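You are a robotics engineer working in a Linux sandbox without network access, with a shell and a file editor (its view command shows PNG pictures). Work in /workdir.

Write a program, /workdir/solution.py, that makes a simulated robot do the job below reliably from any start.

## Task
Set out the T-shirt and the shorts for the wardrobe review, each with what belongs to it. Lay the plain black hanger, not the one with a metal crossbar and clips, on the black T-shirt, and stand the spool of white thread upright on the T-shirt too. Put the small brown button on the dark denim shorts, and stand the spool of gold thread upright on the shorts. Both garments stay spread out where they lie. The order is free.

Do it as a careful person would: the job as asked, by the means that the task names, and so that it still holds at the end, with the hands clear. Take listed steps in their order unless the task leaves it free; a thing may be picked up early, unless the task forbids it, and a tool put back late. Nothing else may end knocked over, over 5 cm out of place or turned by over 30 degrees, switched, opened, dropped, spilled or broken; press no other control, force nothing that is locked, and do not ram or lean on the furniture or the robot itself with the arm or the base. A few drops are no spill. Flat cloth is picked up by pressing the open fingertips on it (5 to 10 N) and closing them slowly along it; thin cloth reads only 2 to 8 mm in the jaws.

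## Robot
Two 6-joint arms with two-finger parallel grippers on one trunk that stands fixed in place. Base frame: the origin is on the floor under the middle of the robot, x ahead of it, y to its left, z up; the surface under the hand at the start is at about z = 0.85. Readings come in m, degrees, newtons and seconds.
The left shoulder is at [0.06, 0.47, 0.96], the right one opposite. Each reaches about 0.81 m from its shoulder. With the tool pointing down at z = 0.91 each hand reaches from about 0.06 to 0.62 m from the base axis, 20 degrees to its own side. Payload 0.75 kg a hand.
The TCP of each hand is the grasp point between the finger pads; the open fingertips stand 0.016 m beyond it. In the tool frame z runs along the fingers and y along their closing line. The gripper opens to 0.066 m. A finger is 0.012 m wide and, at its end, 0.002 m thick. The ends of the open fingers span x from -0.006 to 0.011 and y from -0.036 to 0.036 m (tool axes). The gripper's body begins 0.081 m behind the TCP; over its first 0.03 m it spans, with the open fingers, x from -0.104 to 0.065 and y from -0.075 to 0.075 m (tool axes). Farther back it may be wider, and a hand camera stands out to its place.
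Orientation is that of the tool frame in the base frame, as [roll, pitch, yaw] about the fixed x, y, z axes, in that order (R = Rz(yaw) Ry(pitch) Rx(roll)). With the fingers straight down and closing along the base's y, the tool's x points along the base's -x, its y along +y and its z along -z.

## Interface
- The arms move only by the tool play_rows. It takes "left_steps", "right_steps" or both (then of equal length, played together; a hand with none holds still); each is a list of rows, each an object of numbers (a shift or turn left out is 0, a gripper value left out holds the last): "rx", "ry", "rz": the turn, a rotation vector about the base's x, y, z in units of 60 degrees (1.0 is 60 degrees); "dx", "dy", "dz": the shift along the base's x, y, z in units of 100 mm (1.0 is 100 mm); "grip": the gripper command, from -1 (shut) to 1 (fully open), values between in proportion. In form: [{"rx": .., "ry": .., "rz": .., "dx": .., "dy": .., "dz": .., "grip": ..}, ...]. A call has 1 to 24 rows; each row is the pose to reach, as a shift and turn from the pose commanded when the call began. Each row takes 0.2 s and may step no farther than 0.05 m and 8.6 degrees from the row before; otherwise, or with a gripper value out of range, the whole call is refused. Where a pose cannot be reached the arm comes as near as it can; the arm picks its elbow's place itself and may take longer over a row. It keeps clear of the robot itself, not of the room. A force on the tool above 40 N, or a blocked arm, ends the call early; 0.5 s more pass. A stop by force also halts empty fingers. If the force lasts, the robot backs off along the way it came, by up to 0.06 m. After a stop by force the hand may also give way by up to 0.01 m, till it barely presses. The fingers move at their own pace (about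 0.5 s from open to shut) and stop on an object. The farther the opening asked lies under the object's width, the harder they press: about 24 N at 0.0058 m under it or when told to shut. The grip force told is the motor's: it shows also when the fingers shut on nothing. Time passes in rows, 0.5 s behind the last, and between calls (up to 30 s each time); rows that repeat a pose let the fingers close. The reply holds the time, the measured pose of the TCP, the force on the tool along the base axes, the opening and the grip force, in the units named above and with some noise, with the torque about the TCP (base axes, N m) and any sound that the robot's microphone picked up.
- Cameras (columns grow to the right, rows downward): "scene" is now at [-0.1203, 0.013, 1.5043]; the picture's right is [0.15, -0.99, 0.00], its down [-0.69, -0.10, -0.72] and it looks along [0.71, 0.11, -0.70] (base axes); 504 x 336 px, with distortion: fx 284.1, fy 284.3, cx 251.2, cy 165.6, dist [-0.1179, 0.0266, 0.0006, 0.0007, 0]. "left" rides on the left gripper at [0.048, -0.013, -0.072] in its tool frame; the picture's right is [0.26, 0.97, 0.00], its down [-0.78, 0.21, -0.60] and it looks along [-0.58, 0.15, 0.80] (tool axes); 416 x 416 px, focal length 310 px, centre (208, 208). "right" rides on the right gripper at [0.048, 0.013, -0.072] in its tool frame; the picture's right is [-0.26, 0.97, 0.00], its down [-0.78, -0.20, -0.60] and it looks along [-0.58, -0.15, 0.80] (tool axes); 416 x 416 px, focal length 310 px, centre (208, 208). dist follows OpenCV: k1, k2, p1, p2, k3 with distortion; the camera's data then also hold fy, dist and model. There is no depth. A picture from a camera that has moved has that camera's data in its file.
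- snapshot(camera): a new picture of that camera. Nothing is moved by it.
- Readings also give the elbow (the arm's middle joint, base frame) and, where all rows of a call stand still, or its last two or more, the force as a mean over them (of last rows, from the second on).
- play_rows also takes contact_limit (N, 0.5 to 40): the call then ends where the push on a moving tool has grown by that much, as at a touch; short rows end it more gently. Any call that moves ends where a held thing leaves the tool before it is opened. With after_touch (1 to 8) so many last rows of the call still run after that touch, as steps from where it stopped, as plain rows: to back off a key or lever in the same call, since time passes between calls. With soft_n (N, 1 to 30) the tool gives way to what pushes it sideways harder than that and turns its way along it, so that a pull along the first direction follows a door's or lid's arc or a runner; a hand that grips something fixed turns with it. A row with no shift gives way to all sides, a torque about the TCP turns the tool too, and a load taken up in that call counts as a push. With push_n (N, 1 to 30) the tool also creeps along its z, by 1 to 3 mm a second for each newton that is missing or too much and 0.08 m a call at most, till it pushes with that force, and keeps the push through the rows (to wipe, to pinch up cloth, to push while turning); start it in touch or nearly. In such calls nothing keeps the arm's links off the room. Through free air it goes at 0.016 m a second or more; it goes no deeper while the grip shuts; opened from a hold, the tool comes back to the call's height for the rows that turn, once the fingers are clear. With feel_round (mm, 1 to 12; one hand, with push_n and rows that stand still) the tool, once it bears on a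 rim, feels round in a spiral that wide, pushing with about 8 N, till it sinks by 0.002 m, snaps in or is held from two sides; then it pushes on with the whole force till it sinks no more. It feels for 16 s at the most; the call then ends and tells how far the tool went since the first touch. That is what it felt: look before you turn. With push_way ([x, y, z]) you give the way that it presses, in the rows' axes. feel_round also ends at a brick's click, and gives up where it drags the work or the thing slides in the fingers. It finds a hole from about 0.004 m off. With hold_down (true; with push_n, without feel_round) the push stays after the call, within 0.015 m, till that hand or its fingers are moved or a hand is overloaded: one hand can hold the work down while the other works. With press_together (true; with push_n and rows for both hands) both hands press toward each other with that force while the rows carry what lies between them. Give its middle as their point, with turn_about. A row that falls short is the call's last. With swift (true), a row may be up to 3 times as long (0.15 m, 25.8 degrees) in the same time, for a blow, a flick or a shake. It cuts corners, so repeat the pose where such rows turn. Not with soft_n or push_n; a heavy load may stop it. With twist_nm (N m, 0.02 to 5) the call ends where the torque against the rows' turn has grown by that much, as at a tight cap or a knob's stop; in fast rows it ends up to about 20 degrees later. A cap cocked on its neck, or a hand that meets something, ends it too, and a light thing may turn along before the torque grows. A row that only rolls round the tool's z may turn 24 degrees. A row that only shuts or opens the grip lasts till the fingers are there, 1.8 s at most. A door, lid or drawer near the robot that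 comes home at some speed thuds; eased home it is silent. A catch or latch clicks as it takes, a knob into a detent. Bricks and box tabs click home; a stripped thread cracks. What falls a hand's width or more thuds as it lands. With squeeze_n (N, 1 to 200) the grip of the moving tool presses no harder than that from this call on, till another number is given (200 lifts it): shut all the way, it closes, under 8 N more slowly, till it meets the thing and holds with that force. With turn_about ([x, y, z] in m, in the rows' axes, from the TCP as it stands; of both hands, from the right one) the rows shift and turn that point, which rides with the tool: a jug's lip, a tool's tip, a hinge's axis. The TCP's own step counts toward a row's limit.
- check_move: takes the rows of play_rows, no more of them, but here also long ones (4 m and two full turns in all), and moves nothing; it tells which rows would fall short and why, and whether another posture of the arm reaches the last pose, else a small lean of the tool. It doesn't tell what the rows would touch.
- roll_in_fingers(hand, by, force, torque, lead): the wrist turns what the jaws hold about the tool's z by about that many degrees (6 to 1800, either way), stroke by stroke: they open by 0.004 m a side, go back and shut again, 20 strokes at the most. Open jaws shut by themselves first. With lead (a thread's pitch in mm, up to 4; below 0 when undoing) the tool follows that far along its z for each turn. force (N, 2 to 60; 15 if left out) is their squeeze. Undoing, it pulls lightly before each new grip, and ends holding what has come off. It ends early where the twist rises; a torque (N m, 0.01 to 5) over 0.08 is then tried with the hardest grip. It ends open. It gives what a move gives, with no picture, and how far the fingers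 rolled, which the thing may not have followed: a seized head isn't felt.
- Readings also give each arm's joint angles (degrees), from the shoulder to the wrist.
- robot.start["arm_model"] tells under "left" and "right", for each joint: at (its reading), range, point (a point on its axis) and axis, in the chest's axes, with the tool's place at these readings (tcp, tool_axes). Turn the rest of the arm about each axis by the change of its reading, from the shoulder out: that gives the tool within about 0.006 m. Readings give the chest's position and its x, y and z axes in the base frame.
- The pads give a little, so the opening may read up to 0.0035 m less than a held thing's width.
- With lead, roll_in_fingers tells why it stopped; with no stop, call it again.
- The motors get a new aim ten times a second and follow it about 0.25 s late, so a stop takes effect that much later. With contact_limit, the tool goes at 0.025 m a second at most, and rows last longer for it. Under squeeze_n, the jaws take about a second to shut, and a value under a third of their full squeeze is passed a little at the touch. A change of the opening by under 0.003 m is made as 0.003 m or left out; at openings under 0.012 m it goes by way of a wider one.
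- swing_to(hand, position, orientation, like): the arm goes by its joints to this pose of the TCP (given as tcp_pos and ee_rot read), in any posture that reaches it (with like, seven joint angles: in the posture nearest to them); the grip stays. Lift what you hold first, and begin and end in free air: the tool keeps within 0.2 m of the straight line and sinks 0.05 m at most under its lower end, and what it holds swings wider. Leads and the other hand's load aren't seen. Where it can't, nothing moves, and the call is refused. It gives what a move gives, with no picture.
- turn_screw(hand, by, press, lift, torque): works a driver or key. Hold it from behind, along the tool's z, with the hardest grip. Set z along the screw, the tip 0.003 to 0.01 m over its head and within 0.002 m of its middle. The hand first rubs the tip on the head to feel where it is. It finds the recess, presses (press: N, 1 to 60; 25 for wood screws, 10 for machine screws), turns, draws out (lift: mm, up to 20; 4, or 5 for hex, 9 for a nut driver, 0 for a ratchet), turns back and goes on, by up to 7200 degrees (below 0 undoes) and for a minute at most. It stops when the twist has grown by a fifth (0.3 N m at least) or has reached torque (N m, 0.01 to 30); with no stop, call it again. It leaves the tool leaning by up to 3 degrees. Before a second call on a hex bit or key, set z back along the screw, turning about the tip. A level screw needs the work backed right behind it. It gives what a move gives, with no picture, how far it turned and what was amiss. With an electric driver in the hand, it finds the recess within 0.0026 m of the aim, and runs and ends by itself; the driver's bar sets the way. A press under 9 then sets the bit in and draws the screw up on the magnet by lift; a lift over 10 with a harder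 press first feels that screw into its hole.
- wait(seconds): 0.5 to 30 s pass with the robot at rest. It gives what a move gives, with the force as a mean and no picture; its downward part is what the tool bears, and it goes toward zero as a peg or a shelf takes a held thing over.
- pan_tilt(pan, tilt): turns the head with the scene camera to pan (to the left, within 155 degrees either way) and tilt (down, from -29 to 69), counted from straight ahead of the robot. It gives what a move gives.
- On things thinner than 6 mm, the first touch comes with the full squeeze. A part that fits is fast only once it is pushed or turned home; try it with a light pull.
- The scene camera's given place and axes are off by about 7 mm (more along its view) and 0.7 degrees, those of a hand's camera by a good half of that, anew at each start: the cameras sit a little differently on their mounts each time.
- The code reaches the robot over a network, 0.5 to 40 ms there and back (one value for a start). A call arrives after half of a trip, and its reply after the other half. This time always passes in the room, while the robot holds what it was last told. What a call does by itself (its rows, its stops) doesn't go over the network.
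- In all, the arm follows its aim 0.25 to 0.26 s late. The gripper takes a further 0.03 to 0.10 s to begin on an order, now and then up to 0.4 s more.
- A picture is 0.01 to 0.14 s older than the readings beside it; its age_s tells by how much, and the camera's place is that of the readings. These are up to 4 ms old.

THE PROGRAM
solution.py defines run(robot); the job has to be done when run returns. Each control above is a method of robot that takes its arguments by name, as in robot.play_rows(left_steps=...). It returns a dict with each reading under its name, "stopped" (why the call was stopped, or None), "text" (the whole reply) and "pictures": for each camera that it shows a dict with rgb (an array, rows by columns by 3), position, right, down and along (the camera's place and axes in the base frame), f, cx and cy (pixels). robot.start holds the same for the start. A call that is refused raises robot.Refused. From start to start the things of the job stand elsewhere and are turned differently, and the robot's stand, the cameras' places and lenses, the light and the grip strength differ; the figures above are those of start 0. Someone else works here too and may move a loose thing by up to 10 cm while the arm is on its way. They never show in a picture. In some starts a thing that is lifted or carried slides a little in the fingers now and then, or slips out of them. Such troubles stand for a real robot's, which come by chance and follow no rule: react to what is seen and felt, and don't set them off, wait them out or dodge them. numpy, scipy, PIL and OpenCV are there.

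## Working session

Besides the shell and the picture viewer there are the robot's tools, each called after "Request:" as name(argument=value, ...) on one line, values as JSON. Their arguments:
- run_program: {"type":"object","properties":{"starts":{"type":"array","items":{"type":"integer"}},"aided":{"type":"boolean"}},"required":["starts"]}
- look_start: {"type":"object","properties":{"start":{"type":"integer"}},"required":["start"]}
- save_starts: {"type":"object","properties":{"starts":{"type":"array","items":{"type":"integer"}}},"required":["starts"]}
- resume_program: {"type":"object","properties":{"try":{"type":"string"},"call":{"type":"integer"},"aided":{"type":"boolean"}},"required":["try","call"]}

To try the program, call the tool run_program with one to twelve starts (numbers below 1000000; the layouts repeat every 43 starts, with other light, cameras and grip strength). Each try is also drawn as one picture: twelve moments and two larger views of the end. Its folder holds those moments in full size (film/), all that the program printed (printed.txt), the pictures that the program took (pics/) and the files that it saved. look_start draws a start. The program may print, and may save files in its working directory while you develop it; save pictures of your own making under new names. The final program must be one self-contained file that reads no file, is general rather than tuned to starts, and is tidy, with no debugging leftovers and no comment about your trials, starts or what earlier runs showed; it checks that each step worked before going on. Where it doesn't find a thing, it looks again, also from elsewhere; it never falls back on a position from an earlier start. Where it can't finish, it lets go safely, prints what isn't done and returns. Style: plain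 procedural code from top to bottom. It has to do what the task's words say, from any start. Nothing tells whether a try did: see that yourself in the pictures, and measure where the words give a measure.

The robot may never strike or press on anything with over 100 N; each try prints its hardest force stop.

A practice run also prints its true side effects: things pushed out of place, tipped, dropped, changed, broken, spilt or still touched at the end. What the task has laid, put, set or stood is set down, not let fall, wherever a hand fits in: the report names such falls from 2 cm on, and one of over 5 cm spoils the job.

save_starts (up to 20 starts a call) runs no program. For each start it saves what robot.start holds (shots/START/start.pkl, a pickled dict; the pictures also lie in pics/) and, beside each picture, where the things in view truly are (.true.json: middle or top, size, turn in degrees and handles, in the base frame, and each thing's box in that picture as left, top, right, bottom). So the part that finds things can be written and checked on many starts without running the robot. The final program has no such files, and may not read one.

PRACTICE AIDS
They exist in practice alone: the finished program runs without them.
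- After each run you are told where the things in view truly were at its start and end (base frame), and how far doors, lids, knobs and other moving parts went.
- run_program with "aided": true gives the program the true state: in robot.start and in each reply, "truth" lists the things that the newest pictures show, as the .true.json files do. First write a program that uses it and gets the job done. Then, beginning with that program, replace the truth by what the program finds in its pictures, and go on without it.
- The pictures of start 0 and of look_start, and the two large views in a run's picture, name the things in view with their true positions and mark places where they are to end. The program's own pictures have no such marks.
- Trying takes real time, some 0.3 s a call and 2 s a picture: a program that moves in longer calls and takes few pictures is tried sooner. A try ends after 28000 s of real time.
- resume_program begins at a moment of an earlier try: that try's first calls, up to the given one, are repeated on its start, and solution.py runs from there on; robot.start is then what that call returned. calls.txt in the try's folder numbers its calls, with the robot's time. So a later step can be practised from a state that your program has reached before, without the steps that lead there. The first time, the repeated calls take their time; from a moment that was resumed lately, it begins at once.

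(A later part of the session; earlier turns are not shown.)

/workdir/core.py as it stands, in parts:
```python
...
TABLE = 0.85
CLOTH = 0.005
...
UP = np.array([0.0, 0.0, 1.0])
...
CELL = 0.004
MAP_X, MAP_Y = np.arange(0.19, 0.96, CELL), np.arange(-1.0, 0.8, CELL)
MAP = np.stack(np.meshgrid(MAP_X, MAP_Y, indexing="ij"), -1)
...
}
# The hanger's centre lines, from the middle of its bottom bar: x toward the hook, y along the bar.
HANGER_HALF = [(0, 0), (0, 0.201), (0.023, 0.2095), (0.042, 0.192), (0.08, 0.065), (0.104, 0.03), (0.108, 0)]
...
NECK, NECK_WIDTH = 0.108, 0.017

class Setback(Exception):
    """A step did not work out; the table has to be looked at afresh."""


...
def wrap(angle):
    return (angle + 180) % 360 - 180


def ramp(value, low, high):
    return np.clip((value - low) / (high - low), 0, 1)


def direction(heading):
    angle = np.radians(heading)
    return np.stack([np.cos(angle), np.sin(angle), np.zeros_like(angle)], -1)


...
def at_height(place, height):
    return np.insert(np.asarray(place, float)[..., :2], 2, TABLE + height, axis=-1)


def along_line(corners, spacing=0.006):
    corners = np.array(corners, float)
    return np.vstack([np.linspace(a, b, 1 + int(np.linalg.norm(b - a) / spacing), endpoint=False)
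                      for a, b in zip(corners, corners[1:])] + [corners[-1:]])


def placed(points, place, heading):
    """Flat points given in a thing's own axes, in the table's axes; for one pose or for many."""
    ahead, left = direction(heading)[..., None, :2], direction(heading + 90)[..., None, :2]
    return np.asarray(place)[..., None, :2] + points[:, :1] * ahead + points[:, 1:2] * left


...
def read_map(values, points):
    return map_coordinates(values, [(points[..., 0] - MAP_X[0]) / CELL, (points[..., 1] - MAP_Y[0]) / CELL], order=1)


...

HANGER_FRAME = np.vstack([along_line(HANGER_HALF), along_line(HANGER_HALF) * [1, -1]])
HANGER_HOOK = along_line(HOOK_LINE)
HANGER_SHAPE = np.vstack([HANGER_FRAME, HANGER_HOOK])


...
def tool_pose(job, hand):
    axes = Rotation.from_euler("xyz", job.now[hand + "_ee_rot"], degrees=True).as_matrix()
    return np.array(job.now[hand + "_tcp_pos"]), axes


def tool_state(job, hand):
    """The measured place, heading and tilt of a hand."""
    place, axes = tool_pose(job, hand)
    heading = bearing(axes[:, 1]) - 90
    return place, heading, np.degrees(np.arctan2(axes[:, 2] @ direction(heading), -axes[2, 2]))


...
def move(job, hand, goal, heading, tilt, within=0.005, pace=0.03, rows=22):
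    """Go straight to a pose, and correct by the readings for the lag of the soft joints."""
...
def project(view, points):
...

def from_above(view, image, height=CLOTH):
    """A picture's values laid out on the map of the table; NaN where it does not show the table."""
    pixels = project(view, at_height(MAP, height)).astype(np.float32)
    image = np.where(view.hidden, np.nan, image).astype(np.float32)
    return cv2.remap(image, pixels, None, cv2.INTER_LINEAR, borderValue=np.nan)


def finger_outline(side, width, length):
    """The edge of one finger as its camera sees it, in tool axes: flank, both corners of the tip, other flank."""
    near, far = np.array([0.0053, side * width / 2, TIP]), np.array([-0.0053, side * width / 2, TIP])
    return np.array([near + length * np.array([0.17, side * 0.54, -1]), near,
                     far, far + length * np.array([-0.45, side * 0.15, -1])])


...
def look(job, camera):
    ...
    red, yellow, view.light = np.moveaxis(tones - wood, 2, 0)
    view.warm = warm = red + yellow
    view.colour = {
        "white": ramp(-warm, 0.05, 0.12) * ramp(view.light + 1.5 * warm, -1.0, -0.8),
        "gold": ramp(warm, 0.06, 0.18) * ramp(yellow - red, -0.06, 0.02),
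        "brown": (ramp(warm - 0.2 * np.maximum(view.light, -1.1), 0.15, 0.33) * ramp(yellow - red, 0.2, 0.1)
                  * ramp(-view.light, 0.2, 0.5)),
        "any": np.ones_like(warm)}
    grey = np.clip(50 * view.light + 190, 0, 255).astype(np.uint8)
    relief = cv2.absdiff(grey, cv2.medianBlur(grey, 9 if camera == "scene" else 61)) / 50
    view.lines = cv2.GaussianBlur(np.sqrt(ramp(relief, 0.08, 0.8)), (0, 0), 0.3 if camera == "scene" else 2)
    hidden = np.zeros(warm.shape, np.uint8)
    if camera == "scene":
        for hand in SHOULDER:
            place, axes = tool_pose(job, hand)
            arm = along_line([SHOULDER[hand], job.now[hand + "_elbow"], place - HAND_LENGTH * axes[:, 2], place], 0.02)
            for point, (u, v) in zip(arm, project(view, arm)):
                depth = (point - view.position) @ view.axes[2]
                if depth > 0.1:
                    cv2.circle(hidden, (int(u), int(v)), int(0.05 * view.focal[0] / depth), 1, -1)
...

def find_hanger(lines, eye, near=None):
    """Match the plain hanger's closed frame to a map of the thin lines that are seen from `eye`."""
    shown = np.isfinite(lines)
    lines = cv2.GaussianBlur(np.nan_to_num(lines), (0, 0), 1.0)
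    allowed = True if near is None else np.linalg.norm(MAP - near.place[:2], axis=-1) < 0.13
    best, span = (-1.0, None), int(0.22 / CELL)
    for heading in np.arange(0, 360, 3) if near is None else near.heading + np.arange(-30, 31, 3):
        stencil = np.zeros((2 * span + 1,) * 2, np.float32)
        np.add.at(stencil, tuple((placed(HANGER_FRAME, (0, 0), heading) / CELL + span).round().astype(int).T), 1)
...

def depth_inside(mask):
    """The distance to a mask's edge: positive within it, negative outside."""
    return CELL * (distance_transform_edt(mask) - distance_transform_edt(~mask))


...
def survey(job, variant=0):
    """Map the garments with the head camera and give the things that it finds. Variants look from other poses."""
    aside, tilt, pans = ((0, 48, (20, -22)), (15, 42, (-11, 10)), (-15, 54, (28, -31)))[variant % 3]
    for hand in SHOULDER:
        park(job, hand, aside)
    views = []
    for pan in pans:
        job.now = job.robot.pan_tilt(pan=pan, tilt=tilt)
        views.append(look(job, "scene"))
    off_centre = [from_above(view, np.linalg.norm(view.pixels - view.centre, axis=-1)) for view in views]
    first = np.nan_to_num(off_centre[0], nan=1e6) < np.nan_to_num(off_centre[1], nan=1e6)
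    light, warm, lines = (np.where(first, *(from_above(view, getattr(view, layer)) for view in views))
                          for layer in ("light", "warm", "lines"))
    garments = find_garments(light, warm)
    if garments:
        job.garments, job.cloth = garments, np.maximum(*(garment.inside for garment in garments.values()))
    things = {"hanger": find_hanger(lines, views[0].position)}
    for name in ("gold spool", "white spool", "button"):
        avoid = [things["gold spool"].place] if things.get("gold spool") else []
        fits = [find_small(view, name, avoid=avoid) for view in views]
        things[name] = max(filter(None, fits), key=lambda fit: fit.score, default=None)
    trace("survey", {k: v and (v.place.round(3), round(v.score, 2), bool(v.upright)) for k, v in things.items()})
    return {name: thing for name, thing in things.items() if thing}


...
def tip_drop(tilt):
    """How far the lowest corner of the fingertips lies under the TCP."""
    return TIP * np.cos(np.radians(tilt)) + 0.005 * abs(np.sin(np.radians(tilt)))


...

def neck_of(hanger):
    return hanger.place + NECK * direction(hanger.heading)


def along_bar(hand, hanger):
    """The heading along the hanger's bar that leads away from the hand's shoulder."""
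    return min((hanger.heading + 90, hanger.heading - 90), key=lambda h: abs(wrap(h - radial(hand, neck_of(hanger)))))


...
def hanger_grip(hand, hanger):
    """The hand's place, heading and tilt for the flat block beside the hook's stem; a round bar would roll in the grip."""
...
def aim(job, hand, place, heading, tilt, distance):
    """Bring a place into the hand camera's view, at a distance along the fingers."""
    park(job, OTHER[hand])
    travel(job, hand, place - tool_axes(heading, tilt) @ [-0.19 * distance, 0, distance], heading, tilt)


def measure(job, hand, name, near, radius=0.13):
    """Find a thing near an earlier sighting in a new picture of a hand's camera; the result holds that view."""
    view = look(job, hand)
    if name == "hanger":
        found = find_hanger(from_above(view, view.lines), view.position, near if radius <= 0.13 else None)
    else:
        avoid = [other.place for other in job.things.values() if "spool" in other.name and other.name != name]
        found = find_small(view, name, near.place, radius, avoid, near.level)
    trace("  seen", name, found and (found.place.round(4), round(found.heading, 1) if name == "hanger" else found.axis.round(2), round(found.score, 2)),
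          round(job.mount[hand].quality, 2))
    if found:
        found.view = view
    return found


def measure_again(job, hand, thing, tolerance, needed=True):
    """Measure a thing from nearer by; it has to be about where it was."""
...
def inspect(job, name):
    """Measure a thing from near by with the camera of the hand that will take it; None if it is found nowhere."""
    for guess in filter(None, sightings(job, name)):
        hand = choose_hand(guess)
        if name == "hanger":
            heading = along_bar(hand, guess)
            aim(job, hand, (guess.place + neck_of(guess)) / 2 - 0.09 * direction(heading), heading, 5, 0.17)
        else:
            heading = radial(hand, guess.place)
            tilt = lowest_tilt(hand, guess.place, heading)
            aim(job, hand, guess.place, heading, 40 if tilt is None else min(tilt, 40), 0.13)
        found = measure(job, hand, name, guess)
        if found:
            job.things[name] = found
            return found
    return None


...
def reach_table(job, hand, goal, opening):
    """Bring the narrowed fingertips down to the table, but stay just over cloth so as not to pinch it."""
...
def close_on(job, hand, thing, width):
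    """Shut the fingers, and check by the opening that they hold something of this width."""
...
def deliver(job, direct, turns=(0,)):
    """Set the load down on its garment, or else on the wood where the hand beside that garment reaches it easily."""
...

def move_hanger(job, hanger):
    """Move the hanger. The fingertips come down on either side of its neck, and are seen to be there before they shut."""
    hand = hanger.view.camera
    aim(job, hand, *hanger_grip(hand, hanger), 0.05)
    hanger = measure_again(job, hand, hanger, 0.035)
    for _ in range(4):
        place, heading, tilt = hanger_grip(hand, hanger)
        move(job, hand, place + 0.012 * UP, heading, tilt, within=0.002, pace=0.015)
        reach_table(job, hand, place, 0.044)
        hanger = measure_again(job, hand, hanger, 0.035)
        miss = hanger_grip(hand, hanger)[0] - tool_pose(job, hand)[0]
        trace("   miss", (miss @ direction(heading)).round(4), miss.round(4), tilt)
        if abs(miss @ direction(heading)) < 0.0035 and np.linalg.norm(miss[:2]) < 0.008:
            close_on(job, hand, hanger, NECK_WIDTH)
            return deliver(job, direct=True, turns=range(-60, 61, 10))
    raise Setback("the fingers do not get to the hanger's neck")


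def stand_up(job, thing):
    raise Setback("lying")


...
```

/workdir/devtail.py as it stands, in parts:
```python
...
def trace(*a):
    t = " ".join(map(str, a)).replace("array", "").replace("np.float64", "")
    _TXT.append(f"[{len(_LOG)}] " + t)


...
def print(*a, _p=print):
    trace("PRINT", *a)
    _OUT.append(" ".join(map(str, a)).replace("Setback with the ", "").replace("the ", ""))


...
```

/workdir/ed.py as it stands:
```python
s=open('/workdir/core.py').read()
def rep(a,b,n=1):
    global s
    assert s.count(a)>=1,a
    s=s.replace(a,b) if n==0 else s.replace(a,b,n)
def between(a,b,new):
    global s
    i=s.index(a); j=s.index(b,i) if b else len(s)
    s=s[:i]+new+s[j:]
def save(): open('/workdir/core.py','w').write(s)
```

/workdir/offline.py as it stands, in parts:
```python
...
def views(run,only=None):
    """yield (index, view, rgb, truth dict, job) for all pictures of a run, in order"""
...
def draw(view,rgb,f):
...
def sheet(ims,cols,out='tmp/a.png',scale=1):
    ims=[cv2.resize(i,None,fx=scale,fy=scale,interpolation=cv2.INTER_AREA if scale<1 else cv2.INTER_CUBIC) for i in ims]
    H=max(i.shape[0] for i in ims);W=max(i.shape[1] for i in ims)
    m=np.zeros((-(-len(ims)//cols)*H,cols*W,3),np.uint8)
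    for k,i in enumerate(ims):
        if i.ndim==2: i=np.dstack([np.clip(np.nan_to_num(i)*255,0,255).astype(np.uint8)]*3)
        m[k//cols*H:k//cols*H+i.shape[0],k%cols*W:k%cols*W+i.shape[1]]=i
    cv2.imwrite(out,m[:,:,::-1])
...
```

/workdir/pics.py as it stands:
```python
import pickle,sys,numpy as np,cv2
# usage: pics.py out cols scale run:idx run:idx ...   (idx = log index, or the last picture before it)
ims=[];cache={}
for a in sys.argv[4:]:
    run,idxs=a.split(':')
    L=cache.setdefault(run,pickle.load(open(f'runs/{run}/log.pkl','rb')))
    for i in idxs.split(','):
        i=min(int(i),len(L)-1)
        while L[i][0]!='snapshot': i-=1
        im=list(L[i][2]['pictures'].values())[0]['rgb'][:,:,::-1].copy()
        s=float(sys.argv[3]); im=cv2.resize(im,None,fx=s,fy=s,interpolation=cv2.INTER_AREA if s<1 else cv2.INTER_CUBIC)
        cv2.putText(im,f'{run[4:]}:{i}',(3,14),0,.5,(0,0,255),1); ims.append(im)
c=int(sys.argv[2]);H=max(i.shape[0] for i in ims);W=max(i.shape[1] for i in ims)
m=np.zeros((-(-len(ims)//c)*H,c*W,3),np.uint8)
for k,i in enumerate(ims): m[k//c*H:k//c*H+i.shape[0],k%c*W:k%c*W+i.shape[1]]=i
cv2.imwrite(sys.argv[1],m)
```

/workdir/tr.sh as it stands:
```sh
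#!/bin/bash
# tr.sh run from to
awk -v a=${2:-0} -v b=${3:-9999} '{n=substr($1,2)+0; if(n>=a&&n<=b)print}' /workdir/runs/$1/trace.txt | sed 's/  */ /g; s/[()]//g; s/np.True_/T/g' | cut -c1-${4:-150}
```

View /workdir/tmp/a.png

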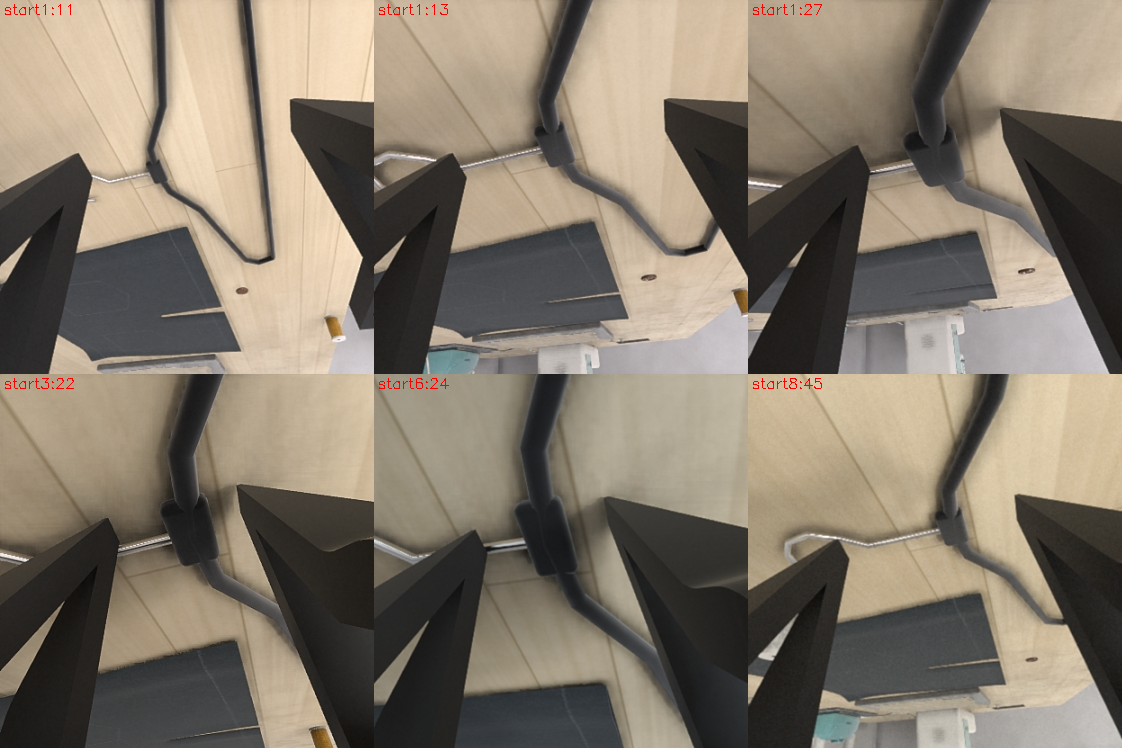

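```bash
cd /workdir && cat > /tmp/e3.py <<'EOF'
import sys; sys.path.insert(0,'/workdir')
from ed import *
between("    grey = np.clip(50 * view.light","    hidden = np.zeros(warm.shape","")
rep('''def find_hanger(lines, eye, near=None):''','''def thin_lines(view):
    """A map of what stands out from its surroundings and is no wider than a hanger's bar."""
    light = from_above(view, cv2.GaussianBlur(view.light, (0, 0), 0.1 if view.camera == "scene" else 2))
    nearest = distance_transform_edt(np.isnan(light), return_distances=False, return_indices=True)
    grey = np.clip(50 * np.nan_to_num(light[tuple(nearest)]) + 190, 0, 255).astype(np.uint8)
    relief = cv2.absdiff(grey, cv2.medianBlur(grey, 11)) / 50
    return np.where(np.isnan(light), np.nan, np.sqrt(ramp(relief, 0.08, 0.8)))


def find_hanger(lines, eye, near=None):''')
rep('''    light, warm, lines = (np.where(first, *(from_above(view, getattr(view, layer)) for view in views))
                          for layer in ("light", "warm", "lines"))
''','''    layers = ([from_above(view, view.light), from_above(view, view.warm), thin_lines(view)] for view in views)
    light, warm, lines = np.where(first, *layers)
''')
rep("find_hanger(from_above(view, view.lines), view.position","find_hanger(thin_lines(view), view.position")
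save()
EOF
python3 /tmp/e3.py && cat > t8.py <<'EOF'
import offline as O, core as C, numpy as np, cv2, sys, re
from types import SimpleNamespace as NS
ims=[]
for run in sys.argv[2:]:
  idx=[int(m)-1 for m in re.findall(r'\[(\d+)\]\s+seen hanger',open(f'runs/{run}/trace.txt').read())][:int(sys.argv[1])]
  for i,v,rgb,T,job in O.views(run):
    if i>max(idx): break
    if 'T-shirt hanger' not in T or not(i in idx or (v.camera=='scene' and i<9)): continue
    t=T['T-shirt hanger']; hd=t['turn']+90 if 'turn' in t else [t[k] for k in t if 'turn' in k or 'yaw' in k][0]+90
    near=NS(place=np.array(t['centre'])-0.1075*C.direction(hd),heading=hd,level=0)
    L=C.thin_lines(v)
    f=C.find_hanger(L,v.position,None if v.camera=='scene' else near)
    print(run[-7:],i,v.camera[0],f and (((C.neck_of(f)-t['centre'])*1000).round(1).tolist(),round(float(C.wrap(f.heading-hd)),1),round(float(f.score),2)), 'h',round(v.position[2]-.85,3))
    if v.camera!='scene':
        a,b=((np.array(t['centre'][:2])-[C.MAP_X[0],C.MAP_Y[0]])/C.CELL).astype(int)
        ims.append(np.where(np.isnan(L),.3,L)[max(a-50,0):a+50,b-60:b+60][::-1,::-1])
O.sheet(ims,6,scale=1.6)
EOF
python3 t8.py 3 014_start1 014_start3 014_start8; python3 t8.py 9 014_start6
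```

```text
_start1 6 s ([-21.7, 11.7, -0.0], -0.7, 1.0) h 0.649
_start1 8 s ([-4.7, 16.1, -0.0], -0.9, 1.0) h 0.649
_start1 11 r ([-4.9, -9.3, -1.9], 2.4, 1.0) h 0.226
_start1 13 r ([0.7, -6.4, -0.6], 2.7, 1.0) h 0.105
_start1 27 r ([0.2, -21.9, -1.2], -8.8, 0.58) h 0.056
_start3 6 s ([10.1, -1.0, 0.0], -0.2, 1.0) h 0.649
_start3 8 s ([9.1, -2.9, 0.0], 0.0, 1.0) h 0.649
_start3 11 r ([10.7, 9.5, -1.2], 0.3, 1.0) h 0.235
_start3 13 r ([6.4, 7.8, -0.4], 0.6, 1.0) h 0.117
_start3 22 r ([4.5, -2.0, -1.9], -9.8, 0.91) h 0.076
_start8 6 s ([22.5, -5.7, 0.0], -1.2, 1.0) h 0.649
_start8 8 s ([23.6, -13.5, 0.0], -0.8, 1.0) h 0.649
_start8 11 r ([9.8, -9.9, -1.4], -3.3, 1.0) h 0.237
_start8 13 r ([5.2, -4.7, -1.0], -3.9, 1.0) h 0.109
_start8 24 r ([4.2, -15.6, -2.4], -16.2, 1.0) h 0.065
_start6 6 s ([-11.2, 0.3, -0.0], 0.1, 1.0) h 0.649
_start6 8 s ([-9.2, 7.2, -0.0], -0.1, 1.0) h 0.649
_start6 11 r ([-7.2, 4.7, -0.7], -1.4, 1.0) h 0.23
_start6 13 r ([-1.2, -2.7, -0.3], -1.8, 1.0) h 0.128
_start6 24 r ([2.2, -10.0, -1.9], -11.1, 0.97) h 0.085
_start6 31 r ([-7.0, 3.5, -0.4], -1.9, 1.0) h 0.231
_start6 33 r ([-2.2, -2.6, -0.4], -2.2, 1.0) h 0.136
_start6 43 r ([4.3, -4.4, -1.9], -7.5, 0.97) h 0.084
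_start6 71 r ([19.0, 25.7, -4.2], -1.2, 0.67) h 0.232
_start6 187 r ([15.1, 22.8, -4.0], -0.9, 0.67) h 0.23
```

View /workdir/tmp/a.png

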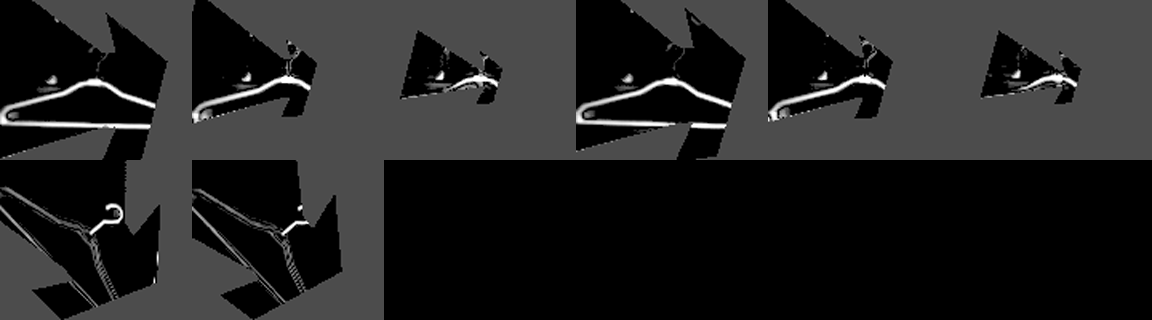

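```bash
cd /workdir && python3 pics.py tmp/b.png 2 1.2 014_start6:71,187 && ./tr.sh 014_start6 60 200 120 | grep -v leg
```

```text
[64] MARK release [ 0.564 -0.6038 0.8771] [[ 3. , 2.8, -11.1], 88, [0.856, 0.875]]
[72] seen hanger [ 0.5114, -0.4976, 0.8519], -46.1, 0.99 0.99
[75] seen white spool [ 0.6366, -0.1749, 0.8658], [ 0.03, -0.04, 1. ], 0.96 0.99
[77] seen white spool [ 0.6449, -0.1766, 0.8664], [ 0.02, -0.04, 1. ], 0.96 0.99
[80] seen white spool [ 0.6467, -0.1756, 0.8688], [ 0.01, -0.05, 1. ], 0.96 0.99
[82] MARK closed white spool 0.025 [ 0.6465 -0.1776 0.8758] [[-3.5, 7.6, -4.8], 1, [0.85, 0.893]]
[92] MARK carried [ 0.4059 -0.4471 0.9066] [[-2.9, 5.1, -3.6], 0, [0.882, 0.924]]
[99] MARK release [ 0.4064 -0.4482 0.8877] [[-2.4, 6.2, -3.7], 2, [0.863, 0.906]]
[105] seen white spool [ 0.3983, -0.4341, 0.8779], [ 0.05, -0.05, 1. ], 0.96 0.99
[108] seen gold spool [0.3395, 0.2383, 0.8726], [-0.11, 0. , 0.99], 0.89 0.95
[110] seen gold spool [0.3353, 0.2355, 0.8711], [-0.05, -0.03, 1. ], 0.9 0.95
[112] seen gold spool [0.3334, 0.2331, 0.8699], [-0.04, -0.02, 1. ], 0.93 0.95
[115] MARK closed gold spool 0.0243 [0.3342 0.2346 0.8768] [[-5.2, 3.4, -4.8], 4, [0.85, 0.894]]
[122] MARK carried [0.5984 0.3419 0.9028] [[-4.4, 1.1, -3.8], 5, [0.876, 0.921]]
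[128] MARK release [0.5999 0.343 0.8853] [[-3.9, 2. , -4.3], 5, [0.858, 0.903]]
[134] seen gold spool [0.5989, 0.3478, 0.8812], [-0.03, -0.05, 1. ], 0.87 0.95
[137] seen button [0.3632, 0.1399, 0.852 ], [-0.02, -0.02, 1. ], 0.94 0.95
[140] seen button [0.4193, 0.0969, 0.8466], [ 0.08, -0.07, 0.99], 0.89 0.95
[140] PRINT Setback with the button: the button is not where it was
[145] seen button [0.4237, 0.1047, 0.8441], [ 0.02, -0.01, 1. ], 0.94 0.95
[147] seen button [0.418 , 0.1019, 0.8472], [ 0.02, -0.04, 1. ], 0.94 0.95
[151] seen button [0.4168, 0.1009, 0.8486], [ 0.02, -0.03, 1. ], 0.94 0.95
[160] MARK closed button 0.0206 [0.4218 0.1048 0.8656] [[ -4.8, 5.2, -13.6], 1, [0.85, 0.854]]
[167] MARK carried [0.5245 0.1639 0.8908] [[ -4.5, 3.1, -13.8], 2, [0.875, 0.88]]
[173] MARK release [0.5254 0.1641 0.8726] [[ -4.4, 3.9, -13.6], 1, [0.857, 0.861]]
[179] seen button [0.5276, 0.1701, 0.8582], [ 0. , -0.02, 1. ], 0.94 0.95
[185] survey {'hanger': None, 'gold spool': [0.592, 0.355, 0.871], 0.76, True, 'white spool': [ 0.397, -0.437, 0.871], 0
[188] seen hanger [ 0.5079, -0.4984, 0.852 ], -46.2, 0.97 0.99
[190] PRINT Done.
```

View /workdir/tmp/b.png

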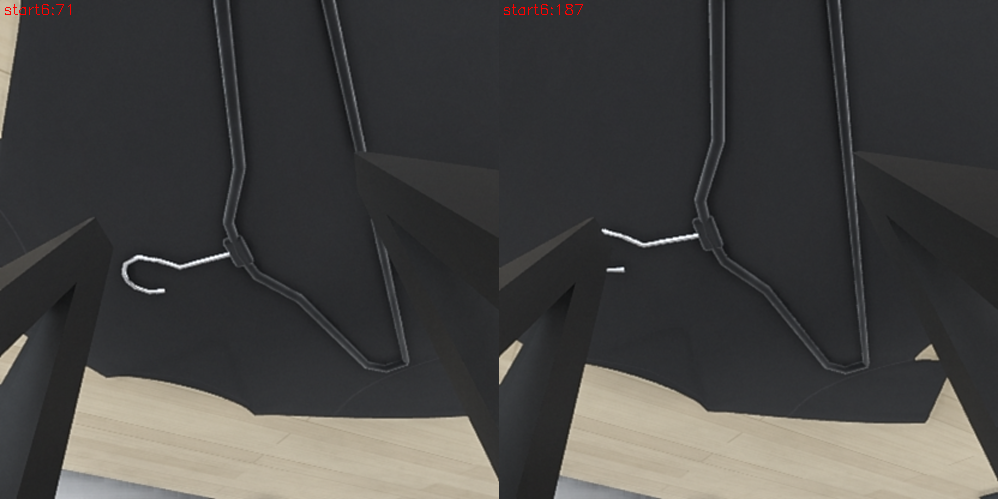

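```bash
cd /workdir && cat > /tmp/e4.py <<'EOF'
import sys; sys.path.insert(0,'/workdir')
from ed import *
between("def from_above(view","def finger_outline",'''def from_above(view, image, zoom=1):
    """A picture's values laid out on the map of the table; NaN where it does not show the table."""
    pixels = cv2.resize(project(view, at_height(MAP, CLOTH)).astype(np.float32), None, fx=zoom, fy=zoom)
    image = np.where(view.hidden, np.nan, image).astype(np.float32)
    return cv2.remap(image, pixels, None, cv2.INTER_LINEAR, borderValue=np.nan)


''')
between("def thin_lines(view):","def depth_inside",'''def thin_lines(view):
    """A map of what stands out from its surroundings and is no wider than a hanger's bar."""
    light = from_above(view, view.light, zoom=4)
    nearest = distance_transform_edt(np.isnan(light), return_distances=False, return_indices=True)
    grey = np.clip(50 * np.nan_to_num(light[tuple(nearest)]) + 190, 0, 255).astype(np.uint8)
    lines = np.sqrt(ramp(cv2.absdiff(grey, cv2.medianBlur(grey, 45)) / 50, 0.08, 0.8))
    return cv2.resize(np.where(np.isnan(light), np.nan, lines), MAP.shape[1::-1], interpolation=cv2.INTER_AREA)


def find_hanger(lines, eye, near=None):
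    """Match the plain hanger's closed frame to a map of the thin lines that are seen from `eye`.

    From close by too little of it shows to tell its heading, so that is then kept from the earlier sighting.
    """
    shown = np.isfinite(lines)
    lines = cv2.GaussianBlur(np.nan_to_num(lines), (0, 0), 1.0)
    allowed, headings, level = True, np.arange(0, 360, 3), 0
    if near is not None:
        allowed, level = np.linalg.norm(MAP - near.place[:2], axis=-1) < 0.13, near.level
        headings = near.heading + np.arange(-30, 31, 3) if eye[2] > near.place[2] + 0.16 else [near.heading]
    best, span = (-1.0, None), int(0.23 / CELL)
    for heading in headings:
        stencil = np.zeros((2 * span + 1,) * 2, np.float32)
        np.add.at(stencil, tuple((placed(HANGER_FRAME, (0, 0), heading) / CELL + span).round().astype(int).T), 1)
        votes = cv2.filter2D(lines, -1, stencil, borderType=cv2.BORDER_CONSTANT) * allowed
        if votes.max() > best[0]:
            best = votes.max(), np.r_[MAP.reshape(-1, 2)[votes.argmax()], heading, level, 0, 0]

    def on_map(x):
        """The frame at a place and heading, raised and leaned a little for the camera's errors, as mapped."""
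        points = placed(HANGER_FRAME, x[:2], x[2])
        height = TABLE + BAR_RADIUS + x[3] + HANGER_FRAME @ x[4:]
        return eye[:2] + (points - eye[:2]) * ((TABLE + CLOTH - eye[2]) / (height - eye[2]))[:, None]

    x = first = best[1]
    seen = read_map(shown.astype(float), on_map(x)) > 0.9
    if seen.sum() < 15:
        return None
    slack = np.r_[1, 1, 20 if len(headings) > 1 else 0.5, np.array([0.003, 0.08, 0.08]) / (1 + 9 * (eye[2] > TABLE + 0.5))]
    for blur in (2.0, 0.3):
        image = cv2.GaussianBlur(lines, (0, 0), blur) * np.hypot(blur, 1.2)
        simplex = x + np.eye(7, 6) * np.minimum(0.4 * slack, [0.004, 0.004, 1.5, 1, 1, 1])
        x = minimize(lambda x: 0.01 * np.sum(((x - first) / slack) ** 2) - read_map(image, on_map(x)[seen]).mean(), x,
                     method="Nelder-Mead", options={"initial_simplex": simplex, "xatol": 0.01, "fatol": 1e-4}).x
    found, bar = seen & (read_map(lines, on_map(x)) > 0.2), HANGER_FRAME[:, 0] == -NECK
    if (found & ~bar).sum() < 13 or found.sum() < 0.55 * seen.sum() or (near is None and (found & bar).sum() < 12):
        return None
    return SimpleNamespace(name="hanger", place=at_height(x, BAR_RADIUS + x[3]), heading=x[2], upright=True,
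                           level=x[3], score=found.sum() / seen.sum())


''')
rep('''HANGER_FRAME = np.vstack([along_line(HANGER_HALF), along_line(HANGER_HALF) * [1, -1]])
HANGER_HOOK = along_line(HOOK_LINE)
HANGER_SHAPE = np.vstack([HANGER_FRAME, HANGER_HOOK])
''','''HANGER_FRAME = np.vstack([along_line(HANGER_HALF), along_line(HANGER_HALF) * [1, -1]])
HANGER_SHAPE = np.vstack([HANGER_FRAME, along_line(HOOK_LINE)])
''')
between("# The hanger's centre lines","class Setback",'''# The hanger's centre lines, from the flat block at its neck: x toward the hook, y along the bottom bar.
HANGER_HALF = [(-0.108, 0), (-0.108, 0.201), (-0.085, 0.2095), (-0.066, 0.192), (-0.028, 0.065), (-0.004, 0.03), (0, 0)]
HOOK_LINE = [(0.007, 0), (0.047, 0), (0.072, -0.018), (0.092, -0.02), (0.107, 0), (0.097, 0.02), (0.08, 0.024)]
BAR_RADIUS = 0.004
NECK_WIDTH = 0.017


''')
rep("HANGER_FRAME[:, 0] == -NECK","HANGER_FRAME[:, 0] == HANGER_FRAME[0, 0]")
rep("int(0.23 / CELL)","int(0.24 / CELL)")
between("def neck_of(hanger):","def along_bar","")
rep("neck_of(hanger)","hanger.place",0)
rep("(guess.place + neck_of(guess)) / 2 - 0.09 * direction(heading)","guess.place - 0.05 * direction(guess.heading) - 0.09 * direction(heading)")
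between("def move_hanger(job, hanger):","def stand_up",'''def move_hanger(job, hanger):
    """Move the hanger. The fingertips have to come down close beside the hook's stem, but not on it."""
    hand = hanger.view.camera
    aim(job, hand, *hanger_grip(hand, hanger), 0.05)
    hanger = measure_again(job, hand, hanger, 0.035)
    place, heading, tilt = hanger_grip(hand, hanger)
    move(job, hand, place + 0.014 * UP, heading, tilt, within=0.003, pace=0.015)
    hanger = measure_again(job, hand, hanger, 0.012, needed=False)
    place = hanger_grip(hand, hanger)[0]
    for _ in range(4):
        move(job, hand, place + 0.012 * UP, heading, tilt, within=0.002, pace=0.015)
        reach_table(job, hand, place, 0.04)
        miss = tool_pose(job, hand)[0] - place
        trace("   miss", (miss @ direction(heading)).round(4), miss.round(4), tilt)
        if abs(miss @ direction(heading)) < 0.003:
            break
    close_on(job, hand, hanger, NECK_WIDTH)
    deliver(job, direct=True, turns=range(-60, 61, 10))


''')
save()
EOF
python3 /tmp/e4.py && sed -i "s/near=NS(place=np.array(t\['centre'\])-0.1075\*C.direction(hd),heading=hd,level=0)/near=NS(place=np.array(t['centre']),heading=hd if v.position[2]>1.02 else last,level=0)/; s/C.neck_of(f)/f.place/; s/^    if v.camera!='scene':/    last=f.heading if f else last\n    if v.camera!='scene':/" t8.py && time python3 t8.py 3 014_start1 014_start3 014_start8; python3 t8.py 4 012_start6; python3 t8.py 9 014_start6
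```

```text
_start1 6 s ([-21.7, 11.9, -0.0], -0.7, 1.0) h 0.649
_start1 8 s ([-4.7, 16.1, -0.0], -0.9, 1.0) h 0.649
_start1 11 r ([-4.8, -10.0, -2.0], 2.4, 1.0) h 0.226
_start1 13 r ([0.6, -7.8, -0.5], 2.5, 1.0) h 0.105
_start1 27 r ([5.4, 3.0, -2.5], 2.3, 1.0) h 0.056
_start3 6 s ([10.2, -0.9, 0.0], -0.1, 1.0) h 0.649
_start3 8 s ([9.3, -2.7, 0.0], 0.1, 1.0) h 0.649
_start3 11 r ([10.8, 9.6, -1.4], 0.2, 1.0) h 0.235
_start3 13 r ([6.1, 7.1, -0.4], 0.2, 1.0) h 0.117
_start3 22 r ([5.1, 11.0, -2.4], 0.1, 0.96) h 0.076
_start8 6 s ([22.6, -5.7, 0.0], -1.2, 1.0) h 0.649
_start8 8 s ([23.6, -13.6, 0.0], -0.8, 1.0) h 0.649
_start8 11 r ([9.7, -10.7, -1.1], -3.3, 1.0) h 0.237
_start8 13 r ([3.3, -6.6, 0.1], -3.1, 1.0) h 0.109
_start8 24 r ([4.8, 0.4, -2.3], -3.3, 0.96) h 0.065
_start6 6 s ([-11.2, 0.4, -0.0], 0.0, 1.0) h 0.649
_start6 8 s ([-9.2, 7.4, -0.0], -0.1, 1.0) h 0.649
_start6 11 r ([-11.2, -5.5, -2.4], -1.9, 1.0) h 0.25
_start6 13 r ([-3.5, 1.6, -0.2], -0.9, 1.0) h 0.165
_start6 15 r ([0.2, 0.1, -1.1], -1.1, 1.0) h 0.124
_start6 17 r ([3.4, 1.2, -2.1], -1.4, 0.89) h 0.091
_start6 6 s ([-11.2, 0.4, -0.0], 0.1, 1.0) h 0.649
_start6 8 s ([-9.2, 7.2, -0.0], -0.0, 1.0) h 0.649
_start6 11 r ([-7.1, 4.8, -0.9], -1.3, 0.99) h 0.23
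_start6 13 r ([-0.9, 0.0, -0.3], -1.3, 1.0) h 0.128
_start6 24 r ([3.6, 0.7, -2.0], -1.5, 0.93) h 0.085
_start6 31 r ([-7.0, 3.9, -0.7], -1.9, 1.0) h 0.231
_start6 33 r ([-1.6, -1.8, 0.0], -1.9, 1.0) h 0.136
_start6 43 r ([4.8, 1.6, -2.3], -2.0, 0.94) h 0.084
_start6 71 r ([18.2, 24.8, -4.0], -1.3, 0.98) h 0.232
_start6 187 r ([18.0, 25.9, -3.9], -1.1, 0.96) h 0.23
real	0m6.200s
user	0m6.136s
sys	0m0.293s
```

```bash
cd /workdir && cat > t9.py <<'EOF'
import offline as O, core as C, numpy as np, cv2, sys, re
from types import SimpleNamespace as NS
ims=[]
def box(v,im,f):
    P=C.placed(np.array([(-.008,-.014),(-.008,.014),(.008,.014),(.008,-.014)]),f.place,f.heading)
    for dz,c in((0.004,(0,255,0)),(-0.004,(0,0,255))):
        cv2.polylines(im,[(C.project(v,np.c_[P,np.full(4,f.place[2]+dz)])*16).astype(np.int32)],True,c,1,cv2.LINE_AA,4)
    u=C.project(v,f.place).astype(int); u=np.clip(u,110,416-110)
    return im[u[1]-110:u[1]+110,u[0]-110:u[0]+110]
for a in sys.argv[1:]:
  run,idx=a.split(':'); idx=list(map(int,idx.split(','))); near=None
  for i,v,rgb,T,job in O.views(run):
    if i>max(idx): break
    if i not in idx: continue
    near=near or NS(place=np.array(T['T-shirt hanger']['centre']),heading=0,level=0)
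    near=f=C.find_hanger(C.thin_lines(v),v.position,near)
    print(run,i,f.place.round(4),round(f.heading,1),round(f.score,2))
    if i!=idx[0]: ims.append(box(v,O.draw(v,rgb,f),f))
O.sheet(ims,4,scale=1.5)
EOF
python3 t9.py 014_start1:11,13,27 014_start3:11,13,22 014_start8:11,13,24 012_start6:11,15,17
```

```text
014_start1 11 [ 0.4612 -0.02    0.852 ] 2.4 1.0
014_start1 13 [ 0.4665 -0.0163  0.852 ] 2.6 1.0
014_start1 27 [ 0.4709 -0.0046  0.8499] 2.4 1.0
014_start3 11 [ 0.4768 -0.0504  0.8526] 0.2 1.0
014_start3 13 [ 0.4721 -0.052   0.8526] 0.3 1.0
014_start3 22 [ 0.4709 -0.0481  0.8504] 0.2 1.0
014_start8 11 [ 0.4757 -0.0207  0.8529] -3.3 1.0
014_start8 13 [ 0.4695 -0.0151  0.8531] -3.2 1.0
014_start8 24 [ 0.4709 -0.0088  0.8508] -3.3 0.96
012_start6 11 [ 0.4548 -0.1155  0.8516] -1.9 1.0
012_start6 15 [ 0.4657 -0.1122  0.8515] -1.9 1.0
012_start6 17 [ 0.4696 -0.1087  0.8497] -2.1 0.91
```

View /workdir/tmp/a.png

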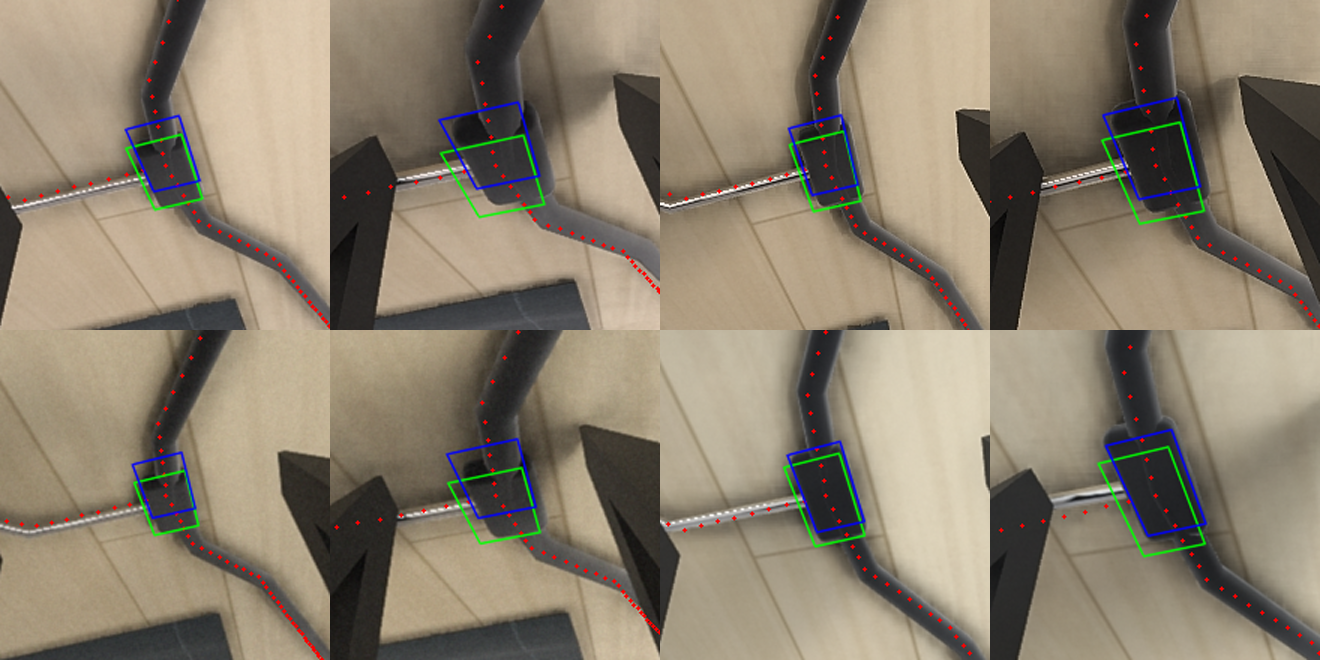

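```bash
cd /workdir && cat > t10.py <<'EOF'
import offline as O, core as C, numpy as np, cv2, sys, re
from types import SimpleNamespace as NS
ims=[]
for a in sys.argv[1:]:
  run,idx=a.split(':'); idx=list(map(int,idx.split(','))); near=None
  for i,v,rgb,T,job in O.views(run):
    if i>max(idx): break
    if i not in idx: continue
    near=near or NS(place=np.array(T['T-shirt hanger']['centre']),heading=0,level=0)
    if i!=idx[-1]:
        near=C.find_hanger(C.thin_lines(v),v.position,near); continue
    p,h,t=C.tool_state(job,'right'); z=p[2]-C.tip_drop(t)+0.004
    g=np.arange(-0.04,0.04,0.0002)
    P=p[:2]+g[:,None,None]*C.direction(h)[:2]*-1+g[None,:,None]*C.direction(h-90)[:2]
    im=cv2.remap(rgb,C.project(v,np.dstack([P,np.full(P.shape[:2],z)])).astype(np.float32),None,cv2.INTER_LINEAR)
    im=(255*(im/255.)**0.7).astype(np.uint8)
    for k in range(0,400,50): im[k,::4]=(255,0,0); im[::4,k]=(255,0,0)
    d=near.place-p; cv2.circle(im,(int(200+d@C.direction(h-90)/0.0002),int(200-d@C.direction(h)/0.0002)),4,(0,255,0),-1)
    print(run,'tilt',round(t),'touch level',round(z,4),'seen level',round(near.place[2],4),'planned ahead',round(d@C.direction(h),4))
    ims.append(im)
O.sheet(ims,4,scale=0.85)
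EOF
python3 t10.py 014_start1:11,13,27 014_start3:11,13,22 014_start8:11,13,24 014_start6:11,13,24
```

```text
014_start1 tilt 25 touch level 0.854 seen level 0.852 planned ahead 0.0101
014_start3 tilt 13 touch level 0.8547 seen level 0.8526 planned ahead 0.0128
014_start8 tilt 22 touch level 0.8533 seen level 0.8531 planned ahead 0.0108
014_start6 tilt 0 touch level 0.8584 seen level 0.8528 planned ahead 0.0106
```

View /workdir/tmp/a.png

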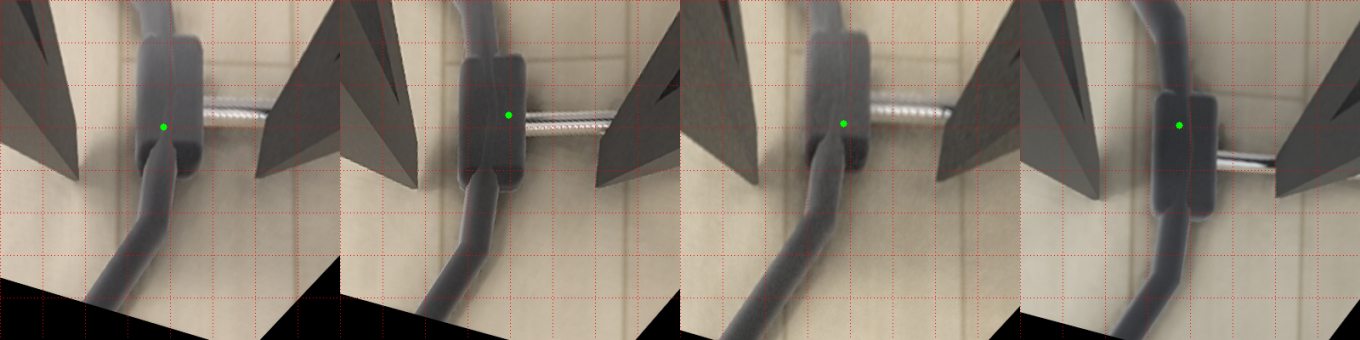

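```bash
cd /workdir && cat > /tmp/e5.py <<'EOF'
import sys; sys.path.insert(0,'/workdir')
from ed import *
rep("From close by too little of it shows to tell its heading, so that is then kept from the earlier sighting.",
    "From close by too little of it shows to tell its heading and level, so these are kept from the earlier sighting.")
rep("    slack = np.r_[1, 1, 20 if len(headings) > 1 else 0.5, np.array([0.003, 0.08, 0.08]) / (1 + 9 * (eye[2] > TABLE + 0.5))]\n",
"""    slack = np.array([1, 1, 1, 0.0003, 0.04, 0.04] if len(headings) == 1 else
                     [1, 1, 20, 0.003, 0.08, 0.08] if eye[2] < TABLE + 0.5 else [1, 1, 20, 0.0003, 0.008, 0.008])
""")
save()
EOF
python3 /tmp/e5.py && cat > t11.py <<'EOF'
import offline as O, core as C, numpy as np, cv2, sys, re
from types import SimpleNamespace as NS
F0=C.HANGER_FRAME.copy()
for a in sys.argv[1:]:
  run,idx=a.split(':'); idx=list(map(int,idx.split(',')))
  V=[(v,T,C.tool_state(job,'right'),C.thin_lines(v)) for i,v,rgb,T,job in __import__('itertools').takewhile(lambda q:q[0]<=max(idx),O.views(run)) if i in idx]
  for stem in (0,1,3):
    C.HANGER_FRAME=np.vstack([F0]+[C.along_line([(0.012,0),(0.046,0)])]*stem)
    near=NS(place=np.array(V[0][1]['T-shirt hanger']['centre']),heading=0,level=0); out=[]
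    p,h,t=V[-1][2]
    for k,(v,T,_,L) in enumerate(V):
        if k==len(V)-1 and 'start6' not in run: near.level=p[2]-C.tip_drop(t)-C.TABLE
        near=C.find_hanger(L,v.position,near); d=near.place-p
        out.append((round(float(1000*d@C.direction(h)),1),round(float(1000*d@C.direction(h-90)),1),round(float(near.score),2)))
    print(run,stem,out)
EOF
python3 t11.py 014_start1:11,13,27 014_start3:11,13,22 014_start8:11,13,24 014_start6:11,13,24
```

```text
014_start1 0 [(6.8, -7.1, 1.0), (10.1, -1.2, 1.0), (12.1, 0.9, 0.92)]
014_start1 1 [(5.1, -7.2, 0.96), (9.8, -1.5, 1.0), (12.1, 0.8, 0.9)]
014_start1 3 [(4.4, -7.2, 0.92), (8.9, -2.2, 1.0), (11.9, 0.1, 0.83)]
014_start3 0 [(14.4, 4.5, 1.0), (12.8, -0.2, 1.0), (11.8, -2.7, 0.96)]
014_start3 1 [(13.7, 4.5, 0.97), (12.3, -0.2, 1.0), (11.3, -3.0, 0.97)]
014_start3 3 [(13.2, 4.4, 0.92), (10.7, -0.3, 1.0), (9.4, -3.5, 0.97)]
014_start8 0 [(5.4, 4.8, 1.0), (11.7, -1.2, 1.0), (12.7, -2.5, 1.0)]
014_start8 1 [(4.4, 4.8, 0.95), (10.0, -2.0, 1.0), (13.0, -3.0, 1.0)]
014_start8 3 [(2.8, 4.8, 0.87), (9.8, -2.3, 1.0), (13.0, -3.7, 1.0)]
014_start6 0 [(14.2, -8.6, 0.99), (10.5, -2.3, 1.0), (8.7, 1.4, 0.9)]
014_start6 1 [(10.0, -9.1, 0.96), (7.7, -2.8, 1.0), (6.3, 0.8, 1.0)]
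014_start6 3 [(8.7, -9.2, 0.88), (7.0, -3.0, 1.0), (6.1, 0.4, 1.0)]
```

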